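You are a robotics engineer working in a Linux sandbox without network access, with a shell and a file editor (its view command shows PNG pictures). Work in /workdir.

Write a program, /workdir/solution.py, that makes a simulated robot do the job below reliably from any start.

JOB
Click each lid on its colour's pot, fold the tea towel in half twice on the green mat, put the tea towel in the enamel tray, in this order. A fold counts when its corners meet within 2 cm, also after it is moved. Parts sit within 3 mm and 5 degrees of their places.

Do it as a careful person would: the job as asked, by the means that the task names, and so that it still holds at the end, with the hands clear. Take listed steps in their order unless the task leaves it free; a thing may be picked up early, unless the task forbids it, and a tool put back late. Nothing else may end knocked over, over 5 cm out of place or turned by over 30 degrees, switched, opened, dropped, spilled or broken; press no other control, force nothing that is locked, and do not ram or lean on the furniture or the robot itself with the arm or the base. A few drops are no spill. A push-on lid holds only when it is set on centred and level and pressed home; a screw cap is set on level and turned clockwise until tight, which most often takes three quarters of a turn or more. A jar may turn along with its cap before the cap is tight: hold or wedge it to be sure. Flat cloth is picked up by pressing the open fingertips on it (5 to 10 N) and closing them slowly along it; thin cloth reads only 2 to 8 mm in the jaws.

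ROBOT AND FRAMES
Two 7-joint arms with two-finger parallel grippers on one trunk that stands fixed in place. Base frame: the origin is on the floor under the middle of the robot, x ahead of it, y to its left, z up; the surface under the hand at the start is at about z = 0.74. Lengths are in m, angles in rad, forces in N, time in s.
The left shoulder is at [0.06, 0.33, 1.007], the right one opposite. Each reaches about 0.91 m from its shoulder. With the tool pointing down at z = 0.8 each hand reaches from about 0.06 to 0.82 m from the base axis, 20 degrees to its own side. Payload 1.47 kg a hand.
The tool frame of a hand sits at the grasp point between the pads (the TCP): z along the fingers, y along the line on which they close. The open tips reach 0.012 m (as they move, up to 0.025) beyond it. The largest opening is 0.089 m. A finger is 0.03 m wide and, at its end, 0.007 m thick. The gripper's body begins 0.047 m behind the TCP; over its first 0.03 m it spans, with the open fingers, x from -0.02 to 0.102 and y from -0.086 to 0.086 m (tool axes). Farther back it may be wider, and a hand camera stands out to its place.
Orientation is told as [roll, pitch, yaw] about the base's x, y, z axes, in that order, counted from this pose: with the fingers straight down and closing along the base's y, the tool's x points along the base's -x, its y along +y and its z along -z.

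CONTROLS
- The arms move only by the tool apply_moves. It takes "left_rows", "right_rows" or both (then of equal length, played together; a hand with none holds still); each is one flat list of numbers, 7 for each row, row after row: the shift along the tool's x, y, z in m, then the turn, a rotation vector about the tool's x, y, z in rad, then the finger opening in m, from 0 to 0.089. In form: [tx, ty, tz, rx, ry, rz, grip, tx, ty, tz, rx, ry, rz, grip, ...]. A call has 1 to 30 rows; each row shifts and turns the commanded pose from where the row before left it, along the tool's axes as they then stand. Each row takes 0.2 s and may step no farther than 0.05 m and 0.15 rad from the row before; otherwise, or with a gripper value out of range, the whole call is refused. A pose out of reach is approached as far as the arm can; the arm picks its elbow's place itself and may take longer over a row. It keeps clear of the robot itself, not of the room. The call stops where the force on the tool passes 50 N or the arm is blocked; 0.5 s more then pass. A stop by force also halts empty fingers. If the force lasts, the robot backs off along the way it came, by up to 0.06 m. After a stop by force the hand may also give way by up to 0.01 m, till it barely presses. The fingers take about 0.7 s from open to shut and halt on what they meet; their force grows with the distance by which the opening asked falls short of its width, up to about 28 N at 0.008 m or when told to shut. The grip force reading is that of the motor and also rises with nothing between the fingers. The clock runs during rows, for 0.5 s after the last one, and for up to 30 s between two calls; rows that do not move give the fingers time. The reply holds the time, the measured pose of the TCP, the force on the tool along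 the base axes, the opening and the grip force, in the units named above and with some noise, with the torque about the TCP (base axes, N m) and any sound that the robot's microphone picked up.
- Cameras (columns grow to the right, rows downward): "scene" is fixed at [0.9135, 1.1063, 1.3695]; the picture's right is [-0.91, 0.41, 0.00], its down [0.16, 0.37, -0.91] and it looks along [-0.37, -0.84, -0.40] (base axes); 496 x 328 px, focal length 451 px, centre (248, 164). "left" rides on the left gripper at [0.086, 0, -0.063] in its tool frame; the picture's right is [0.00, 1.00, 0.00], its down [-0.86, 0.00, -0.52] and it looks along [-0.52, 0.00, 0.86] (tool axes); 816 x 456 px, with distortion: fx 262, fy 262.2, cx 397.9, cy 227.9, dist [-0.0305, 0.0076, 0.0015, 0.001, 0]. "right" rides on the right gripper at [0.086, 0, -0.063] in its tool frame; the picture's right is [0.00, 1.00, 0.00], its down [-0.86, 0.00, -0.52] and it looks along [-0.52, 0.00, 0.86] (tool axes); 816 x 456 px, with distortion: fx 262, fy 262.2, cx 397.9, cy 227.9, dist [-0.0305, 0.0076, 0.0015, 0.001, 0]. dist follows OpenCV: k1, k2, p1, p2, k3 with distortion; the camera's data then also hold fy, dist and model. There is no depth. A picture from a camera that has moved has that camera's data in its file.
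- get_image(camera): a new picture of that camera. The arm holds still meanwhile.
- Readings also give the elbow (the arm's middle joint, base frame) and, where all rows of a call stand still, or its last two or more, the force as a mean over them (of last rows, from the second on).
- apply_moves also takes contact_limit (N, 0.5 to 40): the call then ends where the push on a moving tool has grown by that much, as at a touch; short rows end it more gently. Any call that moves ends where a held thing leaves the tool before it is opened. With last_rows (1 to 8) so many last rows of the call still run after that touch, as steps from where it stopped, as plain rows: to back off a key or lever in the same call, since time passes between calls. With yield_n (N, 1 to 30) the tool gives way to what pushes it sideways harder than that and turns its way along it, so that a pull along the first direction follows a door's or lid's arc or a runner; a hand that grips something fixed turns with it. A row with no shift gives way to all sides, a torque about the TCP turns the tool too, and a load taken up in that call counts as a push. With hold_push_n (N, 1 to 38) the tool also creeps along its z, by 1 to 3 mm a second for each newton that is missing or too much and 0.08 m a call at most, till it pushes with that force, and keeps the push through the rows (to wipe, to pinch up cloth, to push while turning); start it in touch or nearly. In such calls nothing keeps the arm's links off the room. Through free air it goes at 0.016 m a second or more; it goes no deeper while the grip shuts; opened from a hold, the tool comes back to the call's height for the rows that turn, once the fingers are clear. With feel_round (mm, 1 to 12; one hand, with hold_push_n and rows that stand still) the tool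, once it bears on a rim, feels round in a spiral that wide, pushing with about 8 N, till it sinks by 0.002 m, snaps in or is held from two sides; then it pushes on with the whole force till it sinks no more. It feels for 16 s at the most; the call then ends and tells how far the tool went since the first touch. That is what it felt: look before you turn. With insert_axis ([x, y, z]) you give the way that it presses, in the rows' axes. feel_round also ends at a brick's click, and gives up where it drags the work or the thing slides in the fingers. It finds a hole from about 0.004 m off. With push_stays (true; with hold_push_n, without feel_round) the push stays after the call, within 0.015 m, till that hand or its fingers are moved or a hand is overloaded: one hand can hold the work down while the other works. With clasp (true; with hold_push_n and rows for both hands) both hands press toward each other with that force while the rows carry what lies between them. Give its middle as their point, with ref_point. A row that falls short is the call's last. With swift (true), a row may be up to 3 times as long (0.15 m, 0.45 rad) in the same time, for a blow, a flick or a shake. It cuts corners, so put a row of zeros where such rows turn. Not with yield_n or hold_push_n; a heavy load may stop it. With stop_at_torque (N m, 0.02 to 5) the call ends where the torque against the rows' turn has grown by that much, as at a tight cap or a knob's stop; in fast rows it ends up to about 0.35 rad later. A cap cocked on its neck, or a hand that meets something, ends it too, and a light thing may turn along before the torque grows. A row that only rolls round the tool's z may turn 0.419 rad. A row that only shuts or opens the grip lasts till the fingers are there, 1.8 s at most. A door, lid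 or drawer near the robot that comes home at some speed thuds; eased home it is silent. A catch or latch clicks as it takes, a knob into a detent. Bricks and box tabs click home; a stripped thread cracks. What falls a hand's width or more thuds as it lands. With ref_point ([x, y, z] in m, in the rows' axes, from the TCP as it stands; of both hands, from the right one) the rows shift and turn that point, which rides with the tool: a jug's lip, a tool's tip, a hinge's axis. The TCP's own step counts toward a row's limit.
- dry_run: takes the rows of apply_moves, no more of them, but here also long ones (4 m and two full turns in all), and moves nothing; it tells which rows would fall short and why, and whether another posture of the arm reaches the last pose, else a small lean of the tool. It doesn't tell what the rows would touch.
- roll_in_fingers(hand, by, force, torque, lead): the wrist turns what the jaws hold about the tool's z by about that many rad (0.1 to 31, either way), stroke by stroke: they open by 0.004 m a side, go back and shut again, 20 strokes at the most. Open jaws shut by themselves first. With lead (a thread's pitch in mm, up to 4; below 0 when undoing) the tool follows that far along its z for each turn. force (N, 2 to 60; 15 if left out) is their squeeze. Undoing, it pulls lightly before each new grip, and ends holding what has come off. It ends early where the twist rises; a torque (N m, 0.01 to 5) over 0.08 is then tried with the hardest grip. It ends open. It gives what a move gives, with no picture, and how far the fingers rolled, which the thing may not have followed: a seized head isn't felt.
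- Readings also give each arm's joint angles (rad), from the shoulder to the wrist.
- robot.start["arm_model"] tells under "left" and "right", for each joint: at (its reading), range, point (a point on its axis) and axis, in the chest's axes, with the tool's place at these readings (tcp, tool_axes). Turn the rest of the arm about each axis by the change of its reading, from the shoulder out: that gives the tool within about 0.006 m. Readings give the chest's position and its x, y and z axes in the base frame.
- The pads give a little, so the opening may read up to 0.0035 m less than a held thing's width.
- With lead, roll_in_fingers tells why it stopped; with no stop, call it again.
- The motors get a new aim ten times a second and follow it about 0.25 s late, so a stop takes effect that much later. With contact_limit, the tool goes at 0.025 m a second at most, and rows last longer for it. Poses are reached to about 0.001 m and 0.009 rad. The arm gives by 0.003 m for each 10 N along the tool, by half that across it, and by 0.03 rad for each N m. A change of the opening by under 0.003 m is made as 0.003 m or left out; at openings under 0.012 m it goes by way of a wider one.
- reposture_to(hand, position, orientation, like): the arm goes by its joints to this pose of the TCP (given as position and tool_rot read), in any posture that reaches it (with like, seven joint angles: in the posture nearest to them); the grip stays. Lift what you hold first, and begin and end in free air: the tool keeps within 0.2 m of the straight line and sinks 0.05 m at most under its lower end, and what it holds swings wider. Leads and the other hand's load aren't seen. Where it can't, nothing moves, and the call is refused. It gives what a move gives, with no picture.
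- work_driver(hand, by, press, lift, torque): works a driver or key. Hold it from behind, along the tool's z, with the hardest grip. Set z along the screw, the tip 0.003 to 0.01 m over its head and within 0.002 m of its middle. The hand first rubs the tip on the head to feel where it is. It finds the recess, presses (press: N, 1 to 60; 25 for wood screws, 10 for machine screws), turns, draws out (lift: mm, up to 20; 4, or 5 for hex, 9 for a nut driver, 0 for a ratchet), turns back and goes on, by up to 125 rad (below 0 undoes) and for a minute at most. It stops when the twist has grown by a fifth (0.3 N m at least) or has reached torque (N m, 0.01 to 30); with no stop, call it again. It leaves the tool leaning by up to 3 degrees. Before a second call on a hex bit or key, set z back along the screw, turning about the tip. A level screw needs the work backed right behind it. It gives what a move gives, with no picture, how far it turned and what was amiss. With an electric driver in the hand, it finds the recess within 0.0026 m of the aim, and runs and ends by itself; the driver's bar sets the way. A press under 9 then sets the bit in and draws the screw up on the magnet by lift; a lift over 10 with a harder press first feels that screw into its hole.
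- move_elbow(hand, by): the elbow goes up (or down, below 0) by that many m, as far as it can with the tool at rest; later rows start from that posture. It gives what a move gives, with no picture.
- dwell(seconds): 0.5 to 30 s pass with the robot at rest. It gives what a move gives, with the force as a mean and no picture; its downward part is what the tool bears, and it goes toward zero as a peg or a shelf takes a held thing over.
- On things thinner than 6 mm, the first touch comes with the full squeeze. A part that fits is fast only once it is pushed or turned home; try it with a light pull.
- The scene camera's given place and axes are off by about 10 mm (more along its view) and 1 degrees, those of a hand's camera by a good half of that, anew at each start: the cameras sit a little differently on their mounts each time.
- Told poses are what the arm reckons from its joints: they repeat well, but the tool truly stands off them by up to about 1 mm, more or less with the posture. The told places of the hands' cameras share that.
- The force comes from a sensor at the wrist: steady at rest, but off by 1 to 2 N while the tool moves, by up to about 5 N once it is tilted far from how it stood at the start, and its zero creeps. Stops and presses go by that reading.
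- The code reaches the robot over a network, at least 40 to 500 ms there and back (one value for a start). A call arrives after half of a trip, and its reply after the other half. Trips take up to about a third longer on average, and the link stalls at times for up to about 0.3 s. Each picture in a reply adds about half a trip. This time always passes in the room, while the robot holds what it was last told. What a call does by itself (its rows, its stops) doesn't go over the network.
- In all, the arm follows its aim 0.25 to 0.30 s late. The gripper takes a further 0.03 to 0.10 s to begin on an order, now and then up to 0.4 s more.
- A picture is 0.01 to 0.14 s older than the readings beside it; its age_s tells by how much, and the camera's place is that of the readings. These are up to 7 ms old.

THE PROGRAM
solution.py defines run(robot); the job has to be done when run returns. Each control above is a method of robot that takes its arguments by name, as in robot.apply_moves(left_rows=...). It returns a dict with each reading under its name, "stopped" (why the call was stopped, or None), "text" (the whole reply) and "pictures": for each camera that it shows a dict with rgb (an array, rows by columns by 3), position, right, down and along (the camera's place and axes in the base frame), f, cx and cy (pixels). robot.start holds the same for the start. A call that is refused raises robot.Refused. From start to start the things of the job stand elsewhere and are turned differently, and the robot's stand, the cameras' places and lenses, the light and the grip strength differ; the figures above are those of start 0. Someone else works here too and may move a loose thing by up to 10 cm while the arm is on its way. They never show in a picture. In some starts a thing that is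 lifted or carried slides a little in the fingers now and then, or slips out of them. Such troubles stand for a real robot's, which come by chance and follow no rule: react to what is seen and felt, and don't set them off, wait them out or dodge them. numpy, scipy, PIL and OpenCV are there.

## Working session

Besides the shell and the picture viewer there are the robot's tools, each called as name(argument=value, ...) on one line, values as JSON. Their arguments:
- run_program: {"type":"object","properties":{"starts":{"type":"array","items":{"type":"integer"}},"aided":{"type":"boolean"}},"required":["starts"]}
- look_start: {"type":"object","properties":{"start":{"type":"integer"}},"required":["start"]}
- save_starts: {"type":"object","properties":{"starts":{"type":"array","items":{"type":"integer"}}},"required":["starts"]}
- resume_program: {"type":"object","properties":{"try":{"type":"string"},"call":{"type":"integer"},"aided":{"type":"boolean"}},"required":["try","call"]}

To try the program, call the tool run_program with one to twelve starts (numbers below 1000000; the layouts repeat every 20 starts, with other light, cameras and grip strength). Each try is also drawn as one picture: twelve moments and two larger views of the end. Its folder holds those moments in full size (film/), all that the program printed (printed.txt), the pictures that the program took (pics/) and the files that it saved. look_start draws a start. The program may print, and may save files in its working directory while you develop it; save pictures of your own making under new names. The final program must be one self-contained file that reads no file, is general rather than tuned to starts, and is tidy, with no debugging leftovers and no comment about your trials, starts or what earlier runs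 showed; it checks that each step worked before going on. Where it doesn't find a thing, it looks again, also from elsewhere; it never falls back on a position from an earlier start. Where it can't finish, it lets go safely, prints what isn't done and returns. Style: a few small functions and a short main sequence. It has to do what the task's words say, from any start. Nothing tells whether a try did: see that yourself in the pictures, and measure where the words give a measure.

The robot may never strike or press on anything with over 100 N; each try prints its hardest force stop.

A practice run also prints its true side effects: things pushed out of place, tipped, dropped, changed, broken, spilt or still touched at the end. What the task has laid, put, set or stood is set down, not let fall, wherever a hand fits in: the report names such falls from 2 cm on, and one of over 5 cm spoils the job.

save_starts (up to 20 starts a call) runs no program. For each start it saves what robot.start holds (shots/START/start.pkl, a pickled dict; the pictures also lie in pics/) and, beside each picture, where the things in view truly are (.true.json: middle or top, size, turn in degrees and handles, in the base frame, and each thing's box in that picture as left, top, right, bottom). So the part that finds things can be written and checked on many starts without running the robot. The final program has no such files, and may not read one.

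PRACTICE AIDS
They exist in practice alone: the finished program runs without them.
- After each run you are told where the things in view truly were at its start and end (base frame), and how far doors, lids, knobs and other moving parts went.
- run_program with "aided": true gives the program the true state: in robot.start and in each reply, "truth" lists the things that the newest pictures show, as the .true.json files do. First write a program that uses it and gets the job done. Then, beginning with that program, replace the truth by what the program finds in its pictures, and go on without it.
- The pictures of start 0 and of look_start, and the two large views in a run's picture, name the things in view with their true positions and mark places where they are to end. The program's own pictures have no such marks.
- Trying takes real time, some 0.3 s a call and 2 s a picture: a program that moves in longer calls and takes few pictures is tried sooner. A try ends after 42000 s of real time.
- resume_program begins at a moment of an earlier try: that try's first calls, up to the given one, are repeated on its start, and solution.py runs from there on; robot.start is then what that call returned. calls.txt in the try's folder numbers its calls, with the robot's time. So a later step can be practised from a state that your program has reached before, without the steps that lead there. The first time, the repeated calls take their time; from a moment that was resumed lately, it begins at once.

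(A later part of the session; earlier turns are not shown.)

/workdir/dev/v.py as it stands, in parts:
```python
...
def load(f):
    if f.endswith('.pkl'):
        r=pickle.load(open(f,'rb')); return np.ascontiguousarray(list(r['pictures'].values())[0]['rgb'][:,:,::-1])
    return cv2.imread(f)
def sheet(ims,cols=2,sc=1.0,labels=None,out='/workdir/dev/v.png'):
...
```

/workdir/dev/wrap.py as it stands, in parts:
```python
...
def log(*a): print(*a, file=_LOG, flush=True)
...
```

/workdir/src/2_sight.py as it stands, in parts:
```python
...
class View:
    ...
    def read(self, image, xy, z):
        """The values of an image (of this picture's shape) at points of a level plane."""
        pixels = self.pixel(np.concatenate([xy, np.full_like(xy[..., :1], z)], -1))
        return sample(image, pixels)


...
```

run_program(starts=[140,141,142,143,145,146,147,149,151,154,157,148], aided=true)

```text
start 140: the program ran to its end; ended at 1062 s after 473 calls; force stops 0; side effects: none; picture: runs/076_start140/film.png
truly, at the start (base frame, m): pot lid middle [0.307, 0.208, 0.757], turned -90.0 degrees; pot lid middle [0.296, 0.409, 0.757], turned -54.0 degrees; pot lid middle [0.307, 0.147, 0.757], turned -90.0 degrees; pot lid middle [0.307, 0.27, 0.757], turned -90.0 degrees; pot lid middle [0.307, 0.332, 0.757], turned -90.0 degrees; tea towel middle [0.379, -0.346, 0.761], its own corners [[0.411, -0.306, 0.741], [0.424, -0.482, 0.745], [0.39, -0.354, 0.796], [0.311, -0.227, 0.741]], 25% lying open; green mat top [0.5, -0.22, 0.74], turned 90.0 degrees; enamel tray top [0.55, 0.27, 0.753], turned -90.0 degrees; finger paint set middle [0.385, 0.27, 0.769], turned -90.0 degrees; finger paint board middle [0.475, 0.27, 0.744], turned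 -90.0 degrees; enamel tray middle [0.55, 0.27, 0.761], turned -90.0 degrees; drying rack middle [0.58, 0.615, 0.754], turned -90.0 degrees
truly, at the end (base frame, m): pot lid middle [0.379, 0.384, 0.788], turned -86.0 degrees; pot lid middle [0.383, 0.328, 0.788], turned -54.0 degrees; pot lid middle [0.387, 0.272, 0.788], turned -89.0 degrees; pot lid middle [0.391, 0.216, 0.788], turned -86.0 degrees; pot lid middle [0.395, 0.16, 0.788], turned -87.0 degrees; tea towel middle [0.497, -0.202, 0.744], its own corners [[0.641, 0.019, 0.747], [0.613, -0.399, 0.76], [0.509, -0.322, 0.751], [0.391, -0.037, 0.751]], 78% lying open; green mat top [0.5, -0.22, 0.74], turned 90.0 degrees; enamel tray top [0.55, 0.27, 0.753], turned -90.0 degrees; enamel tray middle [0.55, 0.27, 0.761], turned -90.0 degrees; finger paint board middle [0.475, 0.27, 0.744], turned -90.0 degrees; finger paint set middle [0.387, 0.272, 0.769], turned -86.0 degrees
Not done: fold the tea towel twice and put it in the tray (the towel could not be spread out).

start 141: the program ran to its end; ended at 474 s after 265 calls; force stops 0; side effects: none; picture: runs/076_start141/film.png
truly, at the start (base frame, m): pot lid middle [0.407, 0.208, 0.757], turned -90.0 degrees; pot lid middle [0.39, 0.431, 0.754], turned 35.0 degrees; pot lid middle [0.364, 0.133, 0.754], turned 26.0 degrees; pot lid middle [0.407, 0.27, 0.757], turned -90.0 degrees; pot lid middle [0.407, 0.332, 0.757], turned -90.0 degrees; tea towel middle [0.472, -0.37, 0.763], its own corners [[0.468, -0.334, 0.741], [0.554, -0.488, 0.745], [0.518, -0.411, 0.796], [0.357, -0.278, 0.743]], 25% lying open; green mat top [0.6, -0.22, 0.74], turned 90.0 degrees; enamel tray top [0.65, 0.27, 0.753], turned -90.0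 degrees; finger paint set middle [0.485, 0.27, 0.769], turned -90.0 degrees; finger paint board middle [0.575, 0.27, 0.744], turned -90.0 degrees; enamel tray middle [0.65, 0.27, 0.761], turned -90.0 degrees
truly, at the end (base frame, m): pot lid middle [0.486, 0.381, 0.788], turned -91.0 degrees; pot lid middle [0.484, 0.325, 0.788], turned 26.0 degrees; pot lid middle [0.482, 0.269, 0.788], turned 68.0 degrees; pot lid middle [0.48, 0.213, 0.788], turned -92.0 degrees; pot lid middle [0.478, 0.157, 0.788], turned -33.0 degrees; tea towel middle [0.656, 0.272, 0.759], its own corners [[0.589, 0.377, 0.754], [0.574, 0.365, 0.759], [0.576, 0.372, 0.76], [0.577, 0.372, 0.757]], 26% lying open; green mat top [0.6, -0.22, 0.74], turned 90.0 degrees; enamel tray top [0.65, 0.27, 0.753], turned -90.0 degrees; finger paint set middle [0.482, 0.269, 0.769], turned -92.0 degrees; finger paint board middle [0.575, 0.27, 0.744], turned -90.0 degrees; enamel tray middle [0.65, 0.27, 0.761], turned -90.0 degrees; drying rack middle [0.68, 0.615, 0.754], turned -90.0 degrees

start 142: the program ran to its end; ended at 537 s after 301 calls; force stops 0; side effects: none; picture: runs/076_start142/film.png
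truly, at the start (base frame, m): pot lid middle [0.307, 0.159, 0.757], turned -90.0 degrees; pot lid middle [0.283, 0.376, 0.754], turned -48.0 degrees; pot lid middle [0.307, 0.097, 0.757], turned -90.0 degrees; pot lid middle [0.307, 0.22, 0.757], turned -90.0 degrees; pot lid middle [0.307, 0.282, 0.757], turned -90.0 degrees; tea towel middle [0.378, -0.464, 0.759], its own corners [[0.398, -0.408, 0.741], [0.494, -0.561, 0.746], [0.417, -0.503, 0.782], [0.236, -0.368, 0.741]], 30% lying open; green mat top [0.5, -0.27, 0.74], turned 90.0 degrees; enamel tray top [0.55, 0.22, 0.753], turned -90.0 degrees; finger paint set middle [0.385, 0.22, 0.769], turned -90.0 degrees; finger paint board middle [0.475, 0.22, 0.744], turned -90.0 degrees; enamel tray middle [0.55, 0.22, 0.761], turned -90.0 degrees
truly, at the end (base frame, m): pot lid middle [0.388, 0.331, 0.788], turned -88.0 degrees; pot lid middle [0.39, 0.275, 0.788], turned -55.0 degrees; pot lid middle [0.392, 0.219, 0.788], turned -91.0 degrees; pot lid middle [0.394, 0.163, 0.788], turned -88.0 degrees; pot lid middle [0.396, 0.107, 0.788], turned -89.0 degrees; tea towel middle [0.551, 0.221, 0.757], its own corners [[0.474, 0.325, 0.755], [0.468, 0.314, 0.76], [0.467, 0.311, 0.766], [0.494, 0.316, 0.754]], 26% lying open; green mat top [0.5, -0.27, 0.74], turned 90.0 degrees; enamel tray top [0.549, 0.223, 0.753], turned -89.0 degrees; finger paint set middle [0.392, 0.219, 0.769], turned -88.0 degrees; finger paint board middle [0.474, 0.223, 0.744], turned -89.0 degrees; enamel tray middle [0.549, 0.223, 0.761], turned -89.0 degrees; drying rack middle [0.58, 0.565, 0.754], turned -90.0 degrees

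start 143: the program ran to its end; ended at 520 s after 268 calls; force stops 0; side effects: none; picture: runs/076_start143/film.png
truly, at the start (base frame, m): pot lid middle [0.357, 0.209, 0.757], turned -90.0 degrees; pot lid middle [0.337, 0.433, 0.754], turned 119.0 degrees; pot lid middle [0.324, 0.128, 0.755], turned -28.0 degrees; pot lid middle [0.357, 0.27, 0.757], turned -90.0 degrees; pot lid middle [0.357, 0.332, 0.757], turned -90.0 degrees; tea towel middle [0.414, -0.411, 0.76], its own corners [[0.416, -0.376, 0.741], [0.51, -0.512, 0.744], [0.457, -0.446, 0.791], [0.299, -0.308, 0.741]], 28% lying open; green mat top [0.55, -0.22, 0.74], turned 90.0 degrees; enamel tray top [0.6, 0.27, 0.753], turned -90.0 degrees; finger paint set middle [0.435, 0.27, 0.769], turned -90.0 degrees; finger paint board middle [0.525, 0.27, 0.744], turned -90.0 degrees; enamel tray middle [0.6, 0.27, 0.761], turned -90.0 degrees; drying rack middle [0.63, 0.615, 0.754], turned -90.0 degrees
truly, at the end (base frame, m): pot lid middle [0.436, 0.373, 0.788], turned -90.0 degrees; pot lid middle [0.435, 0.317, 0.788], turned 173.0 degrees; pot lid middle [0.433, 0.261, 0.788], turned 33.0 degrees; pot lid middle [0.432, 0.205, 0.788], turned -90.0 degrees; pot lid middle [0.43, 0.149, 0.788], turned -22.0 degrees; tea towel middle [0.604, 0.263, 0.76], its own corners [[0.54, 0.375, 0.754], [0.528, 0.361, 0.764], [0.53, 0.367, 0.763], [0.531, 0.366, 0.754]], 25% lying open; green mat top [0.55, -0.22, 0.74], turned 90.0 degrees; enamel tray top [0.6, 0.27, 0.753], turned -90.0 degrees; finger paint set middle [0.433, 0.261, 0.769], turned -92.0 degrees; finger paint board middle [0.525, 0.27, 0.744], turned -90.0 degrees; enamel tray middle [0.6, 0.27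, 0.761], turned -90.0 degrees; drying rack middle [0.63, 0.615, 0.754], turned -90.0 degrees

start 145: the program ran to its end; ended at 565 s after 292 calls; force stops 0; side effects: none; picture: runs/076_start145/film.png
truly, at the start (base frame, m): pot lid middle [0.357, 0.258, 0.757], turned -90.0 degrees; pot lid middle [0.332, 0.445, 0.757], turned 27.0 degrees; pot lid middle [0.364, 0.15, 0.754], turned 25.0 degrees; pot lid middle [0.357, 0.32, 0.757], turned -90.0 degrees; pot lid middle [0.357, 0.382, 0.757], turned -90.0 degrees; tea towel middle [0.392, -0.35, 0.759], its own corners [[0.399, -0.3, 0.741], [0.481, -0.452, 0.743], [0.429, -0.399, 0.791], [0.298, -0.243, 0.741]], 29% lying open; green mat top [0.55, -0.17, 0.74], turned 90.0 degrees; enamel tray top [0.6, 0.32, 0.753], turned -90.0 degrees; finger paint set middle [0.435, 0.32, 0.769], turned -90.0 degrees; finger paint board middle [0.525, 0.32, 0.744], turned -90.0 degrees; enamel tray middle [0.6, 0.32, 0.761], turned -90.0 degrees
truly, at the end (base frame, m): pot lid middle [0.434, 0.43, 0.788], turned -88.0 degrees; pot lid middle [0.436, 0.374, 0.788], turned 29.0 degrees; pot lid middle [0.437, 0.318, 0.788], turned 27.0 degrees; pot lid middle [0.438, 0.262, 0.788], turned -87.0 degrees; pot lid middle [0.44, 0.206, 0.788], turned -88.0 degrees; tea towel middle [0.596, 0.321, 0.761], its own corners [[0.518, 0.412, 0.767], [0.554, 0.423, 0.754], [0.528, 0.428, 0.754], [0.523, 0.418, 0.767]], 24% lying open; green mat top [0.55, -0.17, 0.74], turned 90.0 degrees; enamel tray top [0.6, 0.32, 0.753], turned -90.0 degrees; finger paint set middle [0.437, 0.318, 0.769], turned -89.0 degrees; finger paint board middle [0.525, 0.32, 0.744], turned -90.0 degrees; enamel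 tray middle [0.6, 0.32, 0.761], turned -90.0 degrees; drying rack middle [0.63, 0.665, 0.754], turned -90.0 degrees

start 146: the program ran to its end; ended at 1363 s after 585 calls; force stops 0; side effects: none; picture: runs/076_start146/film.png
truly, at the start (base frame, m): pot lid middle [0.307, 0.309, 0.757], turned -90.0 degrees; pot lid middle [0.292, 0.534, 0.755], turned 75.0 degrees; pot lid middle [0.32, 0.232, 0.757], turned 96.0 degrees; pot lid middle [0.307, 0.37, 0.757], turned -90.0 degrees; pot lid middle [0.293, 0.451, 0.757], turned 31.0 degrees; tea towel middle [0.357, -0.312, 0.76], its own corners [[0.37, -0.263, 0.741], [0.459, -0.404, 0.742], [0.392, -0.336, 0.8], [0.237, -0.236, 0.741]], 29% lying open; green mat top [0.5, -0.12, 0.74], turned 90.0 degrees; enamel tray top [0.55, 0.37, 0.753], turned -90.0 degrees
truly, at the end (base frame, m): pot lid middle [0.39, 0.484, 0.788], turned -90.0 degrees; pot lid middle [0.389, 0.428, 0.788], turned 77.0 degrees; pot lid middle [0.389, 0.372, 0.788], turned 130.0 degrees; pot lid middle [0.388, 0.316, 0.788], turned -91.0 degrees; pot lid middle [0.387, 0.26, 0.788], turned 30.0 degrees; tea towel middle [0.523, -0.079, 0.742], its own corners [[0.684, -0.289, 0.741], [0.653, 0.121, 0.741], [0.36, 0.135, 0.745], [0.376, -0.295, 0.749]], 99% lying open; green mat top [0.5, -0.12, 0.74], turned 90.0 degrees; enamel tray top [0.55, 0.37, 0.753], turned -90.0 degrees; finger paint set middle [0.389, 0.372, 0.769], turned -91.0 degrees; finger paint board middle [0.475, 0.37, 0.744], turned -90.0 degrees; enamel tray middle [0.55, 0.37, 0.761], turned -90.0 degrees
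Not done: fold the tea towel twice and put it in the tray (the towel could not be spread out).

start 147: the program ran to its end; ended at 504 s after 274 calls; force stops 0; side effects: none; picture: runs/076_start147/film.png
truly, at the start (base frame, m): pot lid middle [0.457, 0.258, 0.757], turned -90.0 degrees; pot lid middle [0.457, 0.443, 0.757], turned -90.0 degrees; pot lid middle [0.426, 0.163, 0.753], turned -18.0 degrees; pot lid middle [0.457, 0.32, 0.757], turned -90.0 degrees; pot lid middle [0.457, 0.382, 0.757], turned -90.0 degrees; tea towel middle [0.53, -0.377, 0.761], its own corners [[0.554, -0.338, 0.741], [0.603, -0.498, 0.742], [0.552, -0.426, 0.784], [0.441, -0.274, 0.741]], 25% lying open; green mat top [0.65, -0.17, 0.74], turned 90.0 degrees; enamel tray top [0.7, 0.32, 0.753], turned -90.0 degrees; finger paint set middle [0.535, 0.32, 0.769], turned -90.0 degrees; finger paint board middle [0.625, 0.32, 0.744], turned -90.0 degrees; enamel tray middle [0.7, 0.32, 0.761], turned -90.0 degrees
truly, at the end (base frame, m): pot lid middle [0.534, 0.435, 0.788], turned -88.0 degrees; pot lid middle [0.534, 0.379, 0.788], turned -77.0 degrees; pot lid middle [0.534, 0.323, 0.788], turned -24.0 degrees; pot lid middle [0.534, 0.267, 0.788], turned -88.0 degrees; pot lid middle [0.534, 0.211, 0.788], turned -20.0 degrees; tea towel middle [0.697, 0.319, 0.758], its own corners [[0.619, 0.415, 0.763], [0.634, 0.431, 0.757], [0.625, 0.423, 0.758], [0.624, 0.419, 0.759]], 26% lying open; green mat top [0.65, -0.17, 0.74], turned 90.0 degrees; enamel tray top [0.7, 0.32, 0.753], turned -90.0 degrees; finger paint set middle [0.534, 0.323, 0.769], turned -90.0 degrees; finger paint board middle [0.625, 0.32, 0.744], turned -90.0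 degrees; enamel tray middle [0.7, 0.32, 0.761], turned -90.0 degrees; drying rack middle [0.73, 0.665, 0.754], turned -90.0 degrees

start 149: the program ran to its end; ended at 1025 s after 453 calls; force stops 1, the hardest at 52 N; side effects: none; picture: runs/076_start149/film.png
truly, at the start (base frame, m): pot lid middle [0.407, 0.109, 0.757], turned -90.0 degrees; pot lid middle [0.407, 0.293, 0.757], turned -90.0 degrees; pot lid middle [0.382, 0.009, 0.754], turned -22.0 degrees; pot lid middle [0.407, 0.17, 0.757], turned -90.0 degrees; pot lid middle [0.407, 0.232, 0.757], turned -90.0 degrees; tea towel middle [0.476, -0.511, 0.762], its own corners [[0.499, -0.46, 0.741], [0.525, -0.644, 0.743], [0.503, -0.571, 0.791], [0.409, -0.383, 0.741]], 27% lying open; green mat top [0.6, -0.32, 0.74], turned 90.0 degrees; enamel tray top [0.65, 0.17, 0.753], turned -90.0 degrees; finger paint set middle [0.485, 0.17, 0.769], turned -90.0 degrees; finger paint board middle [0.575, 0.17, 0.744], turned -90.0 degrees; enamel tray middle [0.65, 0.17, 0.761], turned -90.0 degrees
truly, at the end (base frame, m): pot lid middle [0.478, 0.307, 0.788], turned -85.0 degrees; pot lid middle [0.481, 0.251, 0.788], turned -86.0 degrees; pot lid middle [0.484, 0.195, 0.788], turned -19.0 degrees; pot lid middle [0.487, 0.139, 0.788], turned -85.0 degrees; pot lid middle [0.49, 0.083, 0.788], turned -98.0 degrees; tea towel middle [0.52, -0.237, 0.742], its own corners [[0.373, -0.44, 0.741], [0.398, -0.059, 0.754], [0.666, -0.017, 0.741], [0.671, -0.442, 0.743]], 98% lying open; green mat top [0.6, -0.32, 0.74], turned 90.0 degrees; enamel tray top [0.65, 0.202, 0.753], turned -88.0 degrees; finger paint set middle [0.484, 0.195, 0.769], turned -87.0 degrees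; finger paint board middle [0.575, 0.198, 0.744], turned -88.0 degrees; enamel tray middle [0.65, 0.202, 0.761], turned -88.0 degrees
Not done: fold the tea towel twice and put it in the tray (the towel could not be spread out).

start 151: the program ran to its end; ended at 813 s after 391 calls; force stops 0; side effects: none; picture: runs/076_start151/film.png
truly, at the start (base frame, m): pot lid middle [0.357, 0.309, 0.757], turned -90.0 degrees; pot lid middle [0.315, 0.496, 0.754], turned -57.0 degrees; pot lid middle [0.318, 0.23, 0.755], turned -134.0 degrees; pot lid middle [0.357, 0.37, 0.757], turned -90.0 degrees; pot lid middle [0.357, 0.432, 0.757], turned -90.0 degrees; tea towel middle [0.414, -0.301, 0.761], its own corners [[0.448, -0.252, 0.741], [0.478, -0.428, 0.743], [0.388, -0.431, 0.749], [0.339, -0.179, 0.741]], 31% lying open; green mat top [0.55, -0.12, 0.74], turned 90.0 degrees; enamel tray top [0.6, 0.37, 0.753], turned -90.0 degrees; finger paint set middle [0.435, 0.37, 0.769], turned -90.0 degrees
truly, at the end (base frame, m): pot lid middle [0.435, 0.482, 0.788], turned -90.0 degrees; pot lid middle [0.434, 0.426, 0.788], turned -55.0 degrees; pot lid middle [0.432, 0.37, 0.788], turned -88.0 degrees; pot lid middle [0.431, 0.314, 0.788], turned -91.0 degrees; pot lid middle [0.43, 0.258, 0.788], turned -91.0 degrees; tea towel middle [0.597, 0.368, 0.758], its own corners [[0.535, 0.48, 0.754], [0.53, 0.459, 0.776], [0.526, 0.471, 0.766], [0.529, 0.48, 0.756]], 25% lying open; green mat top [0.55, -0.12, 0.74], turned 90.0 degrees; enamel tray top [0.6, 0.37, 0.753], turned -90.0 degrees; finger paint set middle [0.432, 0.37, 0.769], turned -91.0 degrees; finger paint board middle [0.525, 0.37, 0.744], turned -90.0 degrees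; enamel tray middle [0.6, 0.37, 0.761], turned -90.0 degrees; drying rack middle [0.63, 0.715, 0.754], turned -90.0 degrees

start 154: the program ran to its end; ended at 968 s after 437 calls; force stops 1, the hardest at 50 N; side effects: none; picture: runs/076_start154/film.png
truly, at the start (base frame, m): pot lid middle [0.557, 0.258, 0.757], turned -90.0 degrees; pot lid middle [0.554, 0.477, 0.757], turned 95.0 degrees; pot lid middle [0.557, 0.197, 0.757], turned -90.0 degrees; pot lid middle [0.557, 0.32, 0.757], turned -90.0 degrees; pot lid middle [0.557, 0.382, 0.757], turned -90.0 degrees; tea towel middle [0.632, -0.327, 0.759], its own corners [[0.641, -0.279, 0.741], [0.734, -0.42, 0.744], [0.678, -0.372, 0.801], [0.514, -0.228, 0.741]], 30% lying open; green mat top [0.75, -0.17, 0.74], turned 90.0 degrees; enamel tray top [0.8, 0.32, 0.753], turned -90.0 degrees; finger paint set middle [0.635, 0.32, 0.769], turned -90.0 degrees
truly, at the end (base frame, m): pot lid middle [0.633, 0.433, 0.788], turned -99.0 degrees; pot lid middle [0.633, 0.377, 0.788], turned 102.0 degrees; pot lid middle [0.634, 0.321, 0.788], turned -88.0 degrees; pot lid middle [0.634, 0.265, 0.788], turned -99.0 degrees; pot lid middle [0.634, 0.209, 0.788], turned 3.0 degrees; tea towel middle [0.787, 0.322, 0.762], its own corners [[0.712, 0.42, 0.754], [0.704, 0.393, 0.771], [0.696, 0.408, 0.761], [0.703, 0.411, 0.755]], 25% lying open; green mat top [0.75, -0.17, 0.74], turned 90.0 degrees; enamel tray top [0.8, 0.32, 0.753], turned -90.0 degrees; finger paint set middle [0.634, 0.321, 0.769], turned -90.0 degrees; finger paint board middle [0.725, 0.32, 0.744], turned -90.0 degrees; enamel tray middle [0.8, 0.32, 0.761], turned -90.0 degrees; drying rack middle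 [0.83, 0.665, 0.754], turned -90.0 degrees

start 157: the program ran to its end; ended at 427 s after 234 calls; force stops 0; side effects: none; picture: runs/076_start157/film.png
truly, at the start (base frame, m): pot lid middle [0.257, 0.208, 0.757], turned -90.0 degrees; pot lid middle [0.261, 0.44, 0.754], turned -105.0 degrees; pot lid middle [0.247, 0.117, 0.757], turned 129.0 degrees; pot lid middle [0.257, 0.27, 0.757], turned -90.0 degrees; pot lid middle [0.257, 0.332, 0.757], turned -90.0 degrees; tea towel middle [0.331, -0.399, 0.759], its own corners [[0.322, -0.362, 0.741], [0.451, -0.472, 0.743], [0.372, -0.424, 0.793], [0.21, -0.346, 0.741]], 25% lying open; green mat top [0.45, -0.22, 0.74], turned 90.0 degrees; enamel tray top [0.5, 0.27, 0.753], turned -90.0 degrees; enamel tray middle [0.5, 0.27, 0.761], turned -90.0 degrees; finger paint board middle [0.425, 0.27, 0.744], turned -90.0 degrees; finger paint set middle [0.335, 0.27, 0.769], turned -90.0 degrees; drying rack middle [0.53, 0.615, 0.754], turned -90.0 degrees
truly, at the end (base frame, m): pot lid middle [0.336, 0.382, 0.788], turned -90.0 degrees; pot lid middle [0.336, 0.326, 0.788], turned -111.0 degrees; pot lid middle [0.336, 0.27, 0.788], turned 128.0 degrees; pot lid middle [0.335, 0.214, 0.788], turned -91.0 degrees; pot lid middle [0.335, 0.158, 0.788], turned -91.0 degrees; tea towel middle [0.499, 0.27, 0.762], its own corners [[0.439, 0.385, 0.754], [0.427, 0.358, 0.763], [0.428, 0.371, 0.763], [0.425, 0.371, 0.757]], 23% lying open; green mat top [0.45, -0.22, 0.74], turned 90.0 degrees; enamel tray top [0.5, 0.27, 0.753], turned -90.0 degrees; finger paint set middle [0.336, 0.27, 0.769], turned -90.0 degrees; finger paint board middle [0.425, 0.27, 0.744], turned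 -90.0 degrees; enamel tray middle [0.5, 0.27, 0.761], turned -90.0 degrees; drying rack middle [0.53, 0.615, 0.754], turned -90.0 degrees

start 148: the program ran to its end; ended at 454 s after 249 calls; force stops 0; side effects: none; picture: runs/076_start148/film.png
truly, at the start (base frame, m): pot lid middle [0.307, 0.209, 0.757], turned -90.0 degrees; pot lid middle [0.307, 0.393, 0.757], turned -90.0 degrees; pot lid middle [0.275, 0.111, 0.753], turned -23.0 degrees; pot lid middle [0.307, 0.27, 0.757], turned -90.0 degrees; pot lid middle [0.282, 0.331, 0.757], turned 7.0 degrees; tea towel middle [0.368, -0.378, 0.761], its own corners [[0.382, -0.325, 0.741], [0.452, -0.491, 0.744], [0.374, -0.443, 0.812], [0.27, -0.291, 0.741]], 27% lying open; green mat top [0.5, -0.22, 0.74], turned 90.0 degrees; enamel tray top [0.55, 0.27, 0.753], turned -90.0 degrees; finger paint set middle [0.385, 0.27, 0.769], turned -90.0 degrees; finger paint board middle [0.475, 0.27, 0.744], turned -90.0 degrees; enamel tray middle [0.55, 0.27, 0.761], turned -90.0 degrees
truly, at the end (base frame, m): pot lid middle [0.385, 0.382, 0.788], turned -89.0 degrees; pot lid middle [0.385, 0.326, 0.788], turned -90.0 degrees; pot lid middle [0.385, 0.27, 0.788], turned -25.0 degrees; pot lid middle [0.384, 0.214, 0.788], turned -90.0 degrees; pot lid middle [0.384, 0.158, 0.788], turned 7.0 degrees; tea towel middle [0.546, 0.27, 0.758], its own corners [[0.484, 0.383, 0.754], [0.471, 0.367, 0.768], [0.471, 0.375, 0.757], [0.472, 0.377, 0.756]], 25% lying open; green mat top [0.5, -0.22, 0.74], turned 90.0 degrees; enamel tray top [0.55, 0.27, 0.753], turned -90.0 degrees; finger paint set middle [0.385, 0.27, 0.769], turned -90.0 degrees; finger paint board middle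 [0.475, 0.27, 0.744], turned -90.0 degrees; enamel tray middle [0.55, 0.27, 0.761], turned -90.0 degrees; drying rack middle [0.58, 0.615, 0.754], turned -90.0 degrees
```

```bash
cd /workdir; for s in 140 141 142 143 145 146 147 148 149 151 154 157; do echo "== $s"; grep -E "^(> |< |! )(click_lids|spread|fold_first|fold_second|lay_in_tray|MISHAP|fetch)|^! |UNFIN" runs/076_start$s/log.txt | cut -c1-150; tail -3 runs/076_start$s/log.txt | grep -o " D\[.*" | tail -1; done
```

```text
== 140
> click_lids 
< click_lids None
> spread 
! MISHAP spread the towel could not be spread out
 D[256, 129, 419, 308, 365, 424] Z[7, 20, 11, 11]
== 141
> click_lids 
< click_lids None
> spread 
< spread <(754, 2)>
> fold_first <(754, 2)>
< fold_first ([0.4544, -0.2009], [0.007, 1.0], 0.4395, 0.1607)
> fold_second ([0.4544, -0.2009], [0.007, 1.0], 0.4395, 0.1607)
< fold_second ([0.4606, -0.2681], [0.0092, 1.0], 0.2194, 0.1599)
> lay_in_tray ([0.4606, -0.2681], [0.0092, 1.0], 0.2194, 0.1599)
< lay_in_tray None
== 142
> click_lids 
< click_lids None
> spread 
< spread <(760, 2)>
> fold_first <(760, 2)>
< fold_first ([0.4533, -0.1986], [0.0016, 1.0], 0.4369, 0.1595)
> fold_second ([0.4533, -0.1986], [0.0016, 1.0], 0.4369, 0.1595)
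< fold_second ([0.4211, -0.3193], [0.01, 1.0], 0.2183, 0.1584)
> lay_in_tray ([0.4211, -0.3193], [0.01, 1.0], 0.2183, 0.1584)
< lay_in_tray None
== 143
> click_lids 
< click_lids None
> spread 
< spread <(751, 2)>
> fold_first <(751, 2)>
< fold_first ([0.4528, -0.1988], [-0.0028, 1.0], 0.4359, 0.1572)
> fold_second ([0.4528, -0.1988], [-0.0028, 1.0], 0.4359, 0.1572)
< fold_second ([0.4206, -0.2665], [-0.0025, 1.0], 0.2213, 0.1581)
> lay_in_tray ([0.4206, -0.2665], [-0.0025, 1.0], 0.2213, 0.1581)
< lay_in_tray None
== 145
> click_lids 
< click_lids None
> spread 
< spread <(746, 2)>
> fold_first <(746, 2)>
< fold_first ([0.4541, -0.1473], [-0.0038, 1.0], 0.4384, 0.1598)
> fold_second ([0.4541, -0.1473], [-0.0038, 1.0], 0.4384, 0.1598)
< fold_second ([0.4232, -0.2164], [0.0082, 1.0], 0.2191, 0.1591)
> lay_in_tray ([0.4232, -0.2164], [0.0082, 1.0], 0.2191, 0.1591)
< lay_in_tray None
== 146
> click_lids 
< click_lids None
> spread 
! MISHAP spread the towel could not be spread out
 D[308, 293, 411, 430, 533, 499] Z[1, 1, 5, 9]
== 147
> click_lids 
< click_lids None
> spread 
< spread <(756, 2)>
> fold_first <(756, 2)>
< fold_first ([0.503, -0.1519], [-0.0017, 1.0], 0.4399, 0.1585)
> fold_second ([0.503, -0.1519], [-0.0017, 1.0], 0.4399, 0.1585)
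< fold_second ([0.5112, -0.2169], [0.0137, 0.9999], 0.2212, 0.1597)
> lay_in_tray ([0.5112, -0.2169], [0.0137, 0.9999], 0.2212, 0.1597)
< lay_in_tray None
== 148
> click_lids 
< click_lids None
> spread 
< spread <(758, 2)>
> fold_first <(758, 2)>
< fold_first ([0.4521, -0.1988], [-0.0071, 1.0], 0.4378, 0.1597)
> fold_second ([0.4521, -0.1988], [-0.0071, 1.0], 0.4378, 0.1597)
< fold_second ([0.4216, -0.2655], [0.0096, 1.0], 0.2191, 0.1592)
> lay_in_tray ([0.4216, -0.2655], [0.0096, 1.0], 0.2191, 0.1592)
< lay_in_tray None
== 149
> click_lids 
< click_lids None
> spread 
! MISHAP spread the towel could not be spread out
 D[298, 271, 382, 425, 514, 470] Z[1, 14, 1, 3]
== 151
> click_lids 
< click_lids None
> spread 
< spread <(753, 2)>
> fold_first <(753, 2)>
< fold_first ([0.4521, -0.1001], [-0.0013, 1.0], 0.4400, 0.1605)
> fold_second ([0.4521, -0.1001], [-0.0013, 1.0], 0.4400, 0.1605)
< fold_second ([0.4202, -0.1644], [-0.0012, 1.0], 0.2194, 0.1605)
> lay_in_tray ([0.4202, -0.1644], [-0.0012, 1.0], 0.2194, 0.1605)
< lay_in_tray None
== 154
> click_lids 
< click_lids None
> spread 
< spread <(750, 2)>
> fold_first <(750, 2)>
< fold_first ([0.6028, -0.1473], [0.0003, 1.0], 0.4386, 0.1586)
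> fold_second ([0.6028, -0.1473], [0.0003, 1.0], 0.4386, 0.1586)
< fold_second ([0.6109, -0.2141], [0.0032, 1.0], 0.2184, 0.1589)
> lay_in_tray ([0.6109, -0.2141], [0.0032, 1.0], 0.2184, 0.1589)
< lay_in_tray None
== 157
> click_lids 
< click_lids None
> spread 
< spread <(756, 2)>
> fold_first <(756, 2)>
< fold_first ([0.4529, -0.2014], [0.011, 0.9999], 0.4388, 0.1598)
> fold_second ([0.4529, -0.2014], [0.011, 0.9999], 0.4388, 0.1598)
< fold_second ([0.4228, -0.2666], [0.0099, 1.0], 0.2194, 0.1593)
> lay_in_tray ([0.4228, -0.2666], [0.0099, 1.0], 0.2194, 0.1593)
< lay_in_tray None
```

```bash
cd /workdir; cat > dev/dsum.py <<'E'
import sys,re,numpy as np
for d in sys.argv[1:]:
    L=open(d+'/log.txt').read().split('\n'); print('==',d)
    try: i0=max(i for i,l in enumerate(L) if l.startswith('> fold_first') or l.startswith('> fold_second') and not any(x.startswith('> fold_first') for x in L))
    except ValueError: i0=0
    out=[]
    for l in L[i0:]:
        if l[:2] in('> ','! '):
            n=l.split()[1]
            if n in('fold_first','fold_second','take_overhang','turn_over_end','lay_in_tray','hand_over','lower_into','MISHAP'): out.append('\n '+n+':')
        m=re.search(r' D\[(.*?)\] Z\[(.*?)\]',l)
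        if m:
            D=[int(x) for x in m.group(1).split(',')]
            g=re.findall(r'gap (\S+)',l)
            out.append('%d%s'%(max(D) if max(D)<100 else sorted(D)[1], '*' if g and float(g[0])<0.0125 else ''))
        m=re.search(r'shot\d+_\w+ (\[\[.*\]\])',l)
        if m:
            C=np.array(eval(m.group(1)))
            if np.ptp(C,axis=0).max()<0.06: out.append(str(np.round((C-C[np.argmin(C[:,2])])*1e3).astype(int).tolist()).replace(' ',''))
    print(' '.join(out))
E
python3 dev/dsum.py runs/076_start{141,142,143,145,147,148,151,154,157}
```

```text
== runs/076_start141

 fold_first: 316 316 279* 17* 23* 8* 8 8 8 
 fold_second: 8 8 8 8 8 
 take_overhang: 8 8 7 7* 
 turn_over_end: 70* 24* 18 11 11 [[0,0,0],[-1,2,11],[-5,3,10],[-7,3,3]] 
 lay_in_tray: 11 11 11 19 19 [[0,0,0],[-2,-9,17],[-3,-13,13],[-2,-10,0]] 19 [[0,0,0],[-2,-9,17],[-3,-13,13],[-2,-10,0]] 
 take_overhang: 19 19 23 11* 
 hand_over: 11* 11 10 11* 17 25 26 
 lower_into: 23* [[17,16,7],[0,0,0],[1,2,4],[4,11,4]] 27* 21* 20 19 19 [[0,0,0],[-15,-12,5],[-13,-5,6],[-12,-5,3]]
== runs/076_start142

 fold_first: 314 314 279* 30* 24* 24* 24 24 24 
 fold_second: 24 24 24 23 24 
 take_overhang: 24 24 24 24* 
 turn_over_end: 85* 37* 28 24 24 [[0,0,0],[2,-5,12],[6,-5,18],[19,-15,0]] 
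 lay_in_tray: 24 24 24 30 31 [[0,0,0],[6,-5,16],[5,-3,23],[11,18,1]] 31 [[0,0,0],[6,-5,16],[5,-3,23],[11,18,1]] 
 take_overhang: 31 31 31 26* 
 hand_over: 25* 25 25 25* 27 28 28 
 lower_into: 32* [[-20,-5,9],[-26,-13,2],[-23,-23,4],[0,0,0]] 32* 29* 29 29 29 [[-20,9,1],[-26,-2,6],[-27,-5,12],[0,0,0]]
== runs/076_start143

 fold_first: 314 314 279* 6* 13* 3* 4 4 4 
 fold_second: 4 4 3 4 4 
 take_overhang: 4 4 3 23* 
 turn_over_end: 56* 65* 38 21 21 [[0,0,0],[8,1,19],[1,2,12],[-3,-2,1]] 
 lay_in_tray: 21 21 21 29 29 [[0,0,0],[1,2,29],[-1,-4,19],[2,-3,1]] 29 [[0,0,0],[1,2,29],[-1,-4,19],[2,-3,1]] 
 take_overhang: 29 28 12 6* 
 hand_over: 6* 5 5 5* 14 32 32 
 lower_into: 20* [[9,3,5],[-1,-14,3],[0,-13,4],[0,0,0]] 14* 20* 14 20 20 [[0,0,0],[-12,-14,10],[-10,-8,9],[-9,-9,0]]
== runs/076_start145

 fold_first: 310 310 277* 24* 30* 11* 11 11 11 
 fold_second: 11 11 11 18 17 
 take_overhang: 17 17 11 17* 
 turn_over_end: 86* 43* 33 25 25 [[-1,-5,25],[0,0,0],[-6,0,0],[-2,-9,21]] 
 lay_in_tray: 25 25 26 35 35 [[4,-13,33],[0,0,0],[-1,-11,4],[8,-14,30]] 35 [[4,-13,33],[0,0,0],[-1,-11,4],[8,-14,30]] 
 take_overhang: 35 35 42 30* 
 hand_over: 31* 31 32 31* 33 33 33 
 lower_into: 36* [[0,0,0],[25,25,8],[-2,22,10],[-4,15,6]] 35* 35* 35 39 39 [[-36,-11,13],[0,0,0],[-26,5,0],[-31,-5,13]]
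== runs/076_start147

 fold_first: 314 314 279* 31* 22* 9* 9 9 9 
 fold_second: 9 9 10 9 10 
 take_overhang: 10 10 6 5* 
 turn_over_end: 76* 26* 14 9 9 [[0,2,9],[0,0,0],[-4,3,1],[-1,3,3]] 
 lay_in_tray: 9 9 9 16 16 [[-3,-4,16],[0,0,0],[-4,-5,4],[-4,-4,10]] 16 [[-3,-4,16],[0,0,0],[-4,-5,4],[-4,-4,10]] 
 take_overhang: 16 16 18 11* 
 hand_over: 10* 10 10 9* 11 18 18 
 lower_into: 21* [[0,0,0],[16,14,5],[11,16,5],[8,10,4]] 15* 13* 17 22 22 [[-15,-16,6],[0,0,0],[-9,-8,1],[-10,-12,2]]
== runs/076_start148

 fold_first: 314 314 279* 26* 25* 10* 10 10 10 
 fold_second: 10 10 10 13 14 
 take_overhang: 14 14 13 13* 
 turn_over_end: 75* 29* 21 13 13 [[0,0,0],[4,-3,13],[-3,2,5],[-5,0,3]] 
 lay_in_tray: 13 13 13 21 21 [[0,0,0],[4,-5,21],[-1,-9,10],[1,-10,6]] 21 [[0,0,0],[4,-5,21],[-1,-9,10],[1,-10,6]] 
 take_overhang: 21 21 14 10* 
 hand_over: 10* 10 10 10* 20 20 21 
 lower_into: 26* [[2,26,9],[0,0,0],[-11,16,5],[-11,27,2]] 21* 22* 23 24 24 [[0,0,0],[-13,-16,14],[-13,-8,3],[-12,-6,2]]
== runs/076_start151

 fold_first: 312 312 277* 27* 27* 8* 9 9 9 
 fold_second: 9 9 8 8 8 
 take_overhang: 8 8 7 14* 
 turn_over_end: 91* 32* 27 24 24 [[0,0,0],[8,-6,22],[-4,-1,12],[-4,3,2]] 
 lay_in_tray: 24 24 24 28 27 [[0,0,0],[6,4,24],[0,-7,10],[-3,-5,0]] 27 [[0,0,0],[6,4,24],[0,-7,10],[-3,-5,0]] 
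 take_overhang: 27 27 20 10* 
 hand_over: 12* 12 12 12* 16 17 17 
 lower_into: 22* [[5,20,10],[0,0,0],[-6,18,6],[-4,18,10]] 23* 20* 25 30 30 [[0,0,0],[-5,-21,22],[-9,-9,12],[-6,0,2]]
== runs/076_start154

 fold_first: 312 312 280* 21* 14* 10* 10 10 10 
 fold_second: 10 10 10 11 11 
 take_overhang: 11 11 11 18* 
 turn_over_end: 89* 39* 33 30 30 [[0,0,0],[11,-12,26],[0,-1,16],[-4,-6,2]] 
 lay_in_tray: 30 30 31 38 37 [[0,0,0],[12,1,36],[2,-9,25],[7,-7,2]] 37 [[0,0,0],[12,1,36],[2,-9,25],[7,-7,2]] 
 take_overhang: 37 37 33 17* 
 hand_over: 17* 17 17 17* 24 36 36 
 lower_into: 33* [[1,28,20],[0,0,0],[-12,8,7],[-7,24,9]] 26* 25* 30 32 32 [[0,0,0],[-8,-27,17],[-16,-12,7],[-9,-9,1]]
== runs/076_start157

 fold_first: 316 316 281* 10* 10* 7* 7 7 7 
 fold_second: 7 7 7 7 7 
 take_overhang: 7 7 7 7* 
 turn_over_end: 73* 27* 18 15 15 [[0,0,0],[4,-11,10],[-2,-2,9],[-5,-5,3]] 
 lay_in_tray: 15 15 15 18 18 [[0,0,0],[11,-2,15],[3,-8,13],[5,-8,3]] 18 [[0,0,0],[11,-2,15],[3,-8,13],[5,-8,3]] 
 take_overhang: 18 18 17 12* 
 hand_over: 15* 15 15 15* 19 22 22 
 lower_into: 25* [[9,17,15],[0,0,0],[-1,1,8],[-3,8,6]] 24* 27* 26 30 30 [[0,0,0],[-12,-27,9],[-11,-14,9],[-14,-14,3]]
```

```bash
cd /workdir; cat dev/v.py; ls runs/076_start151 | head -80 | tr '\n' ' '; ls runs/076_start151/film; grep -n "shot" runs/076_start151/log.txt | tail -9 | cut -c1-60
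```

```text
import sys, pickle, cv2, numpy as np
def load(f):
    if f.endswith('.pkl'):
        r=pickle.load(open(f,'rb')); return np.ascontiguousarray(list(r['pictures'].values())[0]['rgb'][:,:,::-1])
    return cv2.imread(f)
def sheet(ims,cols=2,sc=1.0,labels=None,out='/workdir/dev/v.png'):
    h=max(i.shape[0] for i in ims); w=max(i.shape[1] for i in ims); o=[]
    for k,i in enumerate(ims):
        c=np.zeros((h,w,3),np.uint8); c[:i.shape[0],:i.shape[1]]=i
        c=cv2.resize(c,None,fx=sc,fy=sc,interpolation=cv2.INTER_AREA if sc<1 else cv2.INTER_CUBIC)
        if labels: cv2.putText(c,labels[k],(4,14),0,0.45,(0,0,255),1,cv2.LINE_AA)
        o.append(c)
    while len(o)%cols: o.append(np.zeros_like(o[0]))
    cv2.imwrite(out,np.vstack([np.hstack(o[i:i+cols]) for i in range(0,len(o),cols)]))
if __name__=='__main__':
    fs=sys.argv[3:]
    sheet([load(f) for f in fs],int(sys.argv[1]),float(sys.argv[2]),[f.replace('runs/','').replace('.pkl','').replace('.png','') for f in fs])
calls.txt film film.png log.txt pics printed.txt shot001_left.pkl shot002_right.pkl shot003_left.pkl shot004_right.pkl shot005_left.pkl shot006_right.pkl shot007_left.pkl shot008_right.pkl shot009_left.pkl shot010_left.pkl shot011_left.pkl shot012_left.pkl shot013_left.pkl shot014_left.pkl shot015_left.pkl shot016_left.pkl shot017_left.pkl shot018_left.pkl shot019_left.pkl shot020_left.pkl shot021_left.pkl shot022_left.pkl shot023_left.pkl shot024_left.pkl shot025_left.pkl shot026_left.pkl shot027_left.pkl shot028_left.pkl shot029_left.pkl shot030_left.pkl shot031_left.pkl shot032_left.pkl shot033_left.pkl shot034_left.pkl shot035_left.pkl shot036_left.pkl shot037_left.pkl shot038_left.pkl shot039_left.pkl shot040_left.pkl shot041_left.pkl shot042_left.pkl shot043_left.pkl shot044_left.pkl shot045_left.pkl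 shot046_right.pkl shot047_right.pkl shot048_right.pkl shot049_right.pkl shot050_right.pkl shot051_right.pkl shot052_right.pkl shot053_right.pkl shot054_right.pkl shot055_right.pkl shot056_right.pkl shot057_right.pkl shot058_right.pkl shot059_right.pkl shot060_right.pkl shot061_right.pkl shot062_right.pkl shot063_right.pkl shot064_right.pkl shot065_right.pkl shot066_right.pkl shot067_right.pkl shot068_left.pkl shot069_left.pkl shot070_left.pkl solution.py 00_0s.png
01_39s.png
02_65s.png
03_99s.png
04_143s.png
05_202s.png
06_253s.png
07_361s.png
08_501s.png
09_652s.png
10_726s.png
11_813s.png
465:  #320 shot062_right [[0.681, 0.112, 0.747], [0.672, -0.
488:  #338 shot063_right [[0.685, 0.103, 0.741], [0.703, -0.
503:  #348 shot064_right [[0.379, 0.115, 0.741], [0.382, -0.
514:  #354 shot065_right [[0.347, -0.059, 0.741], [0.35, -0.
529:  #364 shot066_right [[0.346, -0.059, 0.741], [0.354, -0
542:  #370 shot067_right [[0.366, -0.486, 0.735], [0.372, -0
545:  #372 shot068_left [[0.366, -0.486, 0.735], [0.372, -0.
565:  #385 shot069_left [[0.536, 0.264, 1.032], [0.531, 0.24
574:  #391 shot070_left [[0.535, 0.48, 0.754], [0.53, 0.459,
```

View /workdir/runs/076_start151/film.png

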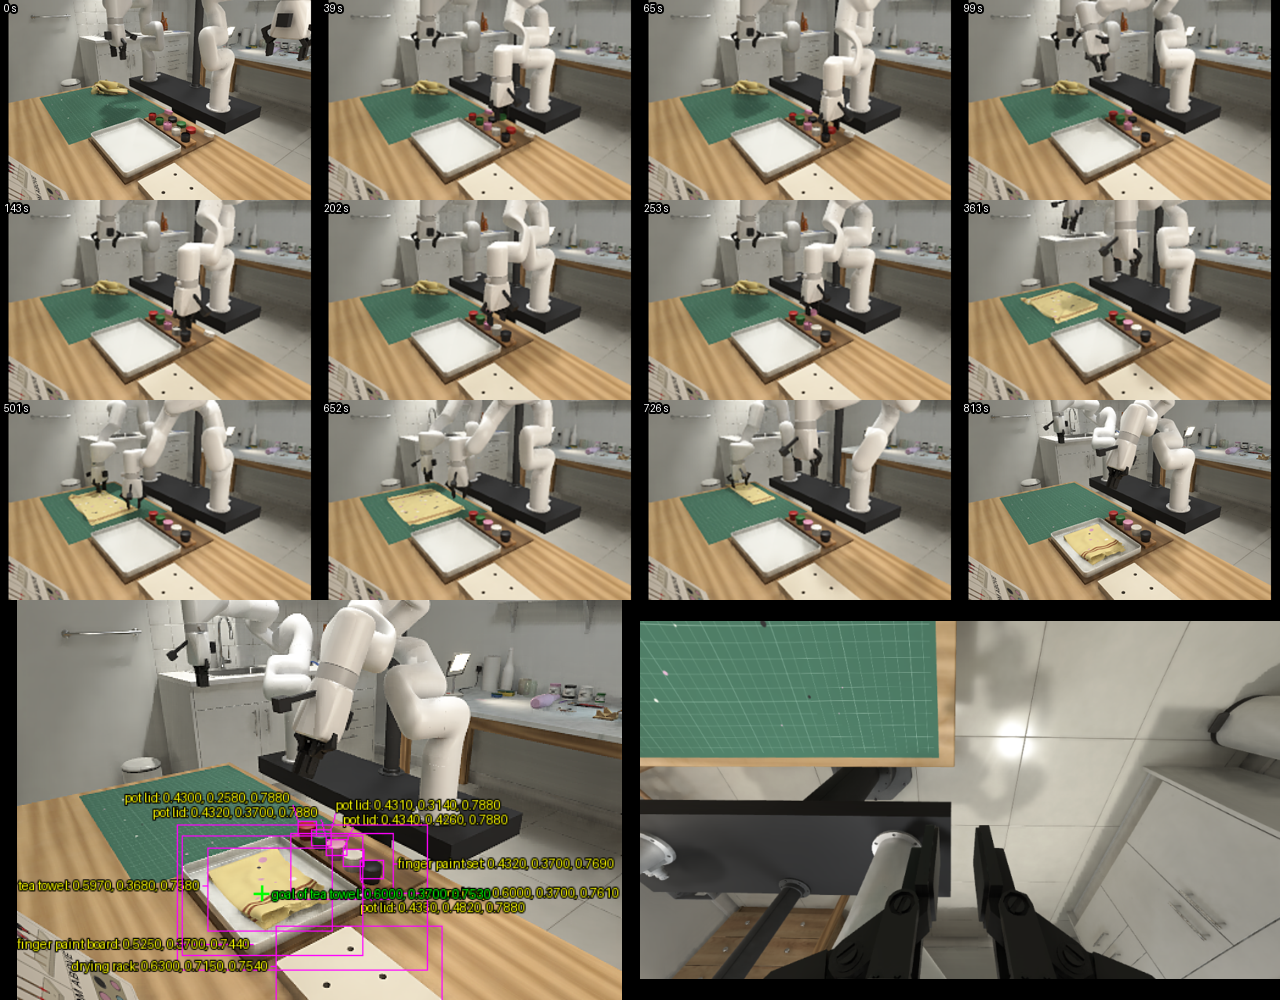

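```bash
cd /workdir; cat > dev/crop.py <<'E'
import sys,re,pickle,glob,cv2,numpy as np
sys.path.insert(0,'/workdir/dev')
from v import sheet
def crop(f,half=95,sc=2.2):
    r=pickle.load(open(f,'rb')); p=list(r['pictures'].values())[0]
    T=[x for x in r['truth'] if x['name']=='tea towel'][0]; C=np.array(T['own_corners'])
    A=np.array([p[k] for k in('right','down','along')]); 
    def px(P):
        l=(P-p['position'])@A.T; return cv2.projectPoints(l.reshape(-1,3),np.zeros(3),np.zeros(3),np.array([[p['f'],0,p['cx']],[0,p['fy'],p['cy']],[0,0,1.]]),np.array(p['dist'],float))[0][:,0]
    c=px(np.array([T['centre']])*0.6+0.4*C.mean(0))[0].astype(int)
    im=cv2.copyMakeBorder(p['rgb'][:,:,::-1],200,200,200,200,cv2.BORDER_CONSTANT)[c[1]+200-half:c[1]+200+half,c[0]+200-half:c[0]+200+half]
    im=cv2.resize(im,None,fx=sc,fy=sc,interpolation=cv2.INTER_CUBIC)
    for k,q in enumerate((px(C)-c+half+0.5)*sc): cv2.circle(im,tuple(q.astype(int)),2,[(0,0,255),(255,0,0),(0,160,0),(0,0,0)][k],-1)
    return im
if __name__=='__main__':
    cols=int(sys.argv[1]); back=[int(x) for x in sys.argv[2].split(',')]; ims=[];lab=[]
    for d in sys.argv[3:]:
        fs=sorted(glob.glob(d+'/shot*.pkl'))
        for b in back: ims.append(crop(fs[-b],120,1.75)); lab.append(d[-8:]+' '+fs[-b].split('/')[-1][:7])
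    sheet(ims,cols,1,lab)
E
python3 dev/crop.py 3 1 runs/076_start{141,142,143,145,147,148,151,154,157}; cp dev/v.png dev/v1.png;  python3 dev/crop.py 3 5 runs/076_start{141,142,143,145,147,148,151,154,157}
```

```text
(no output)
```

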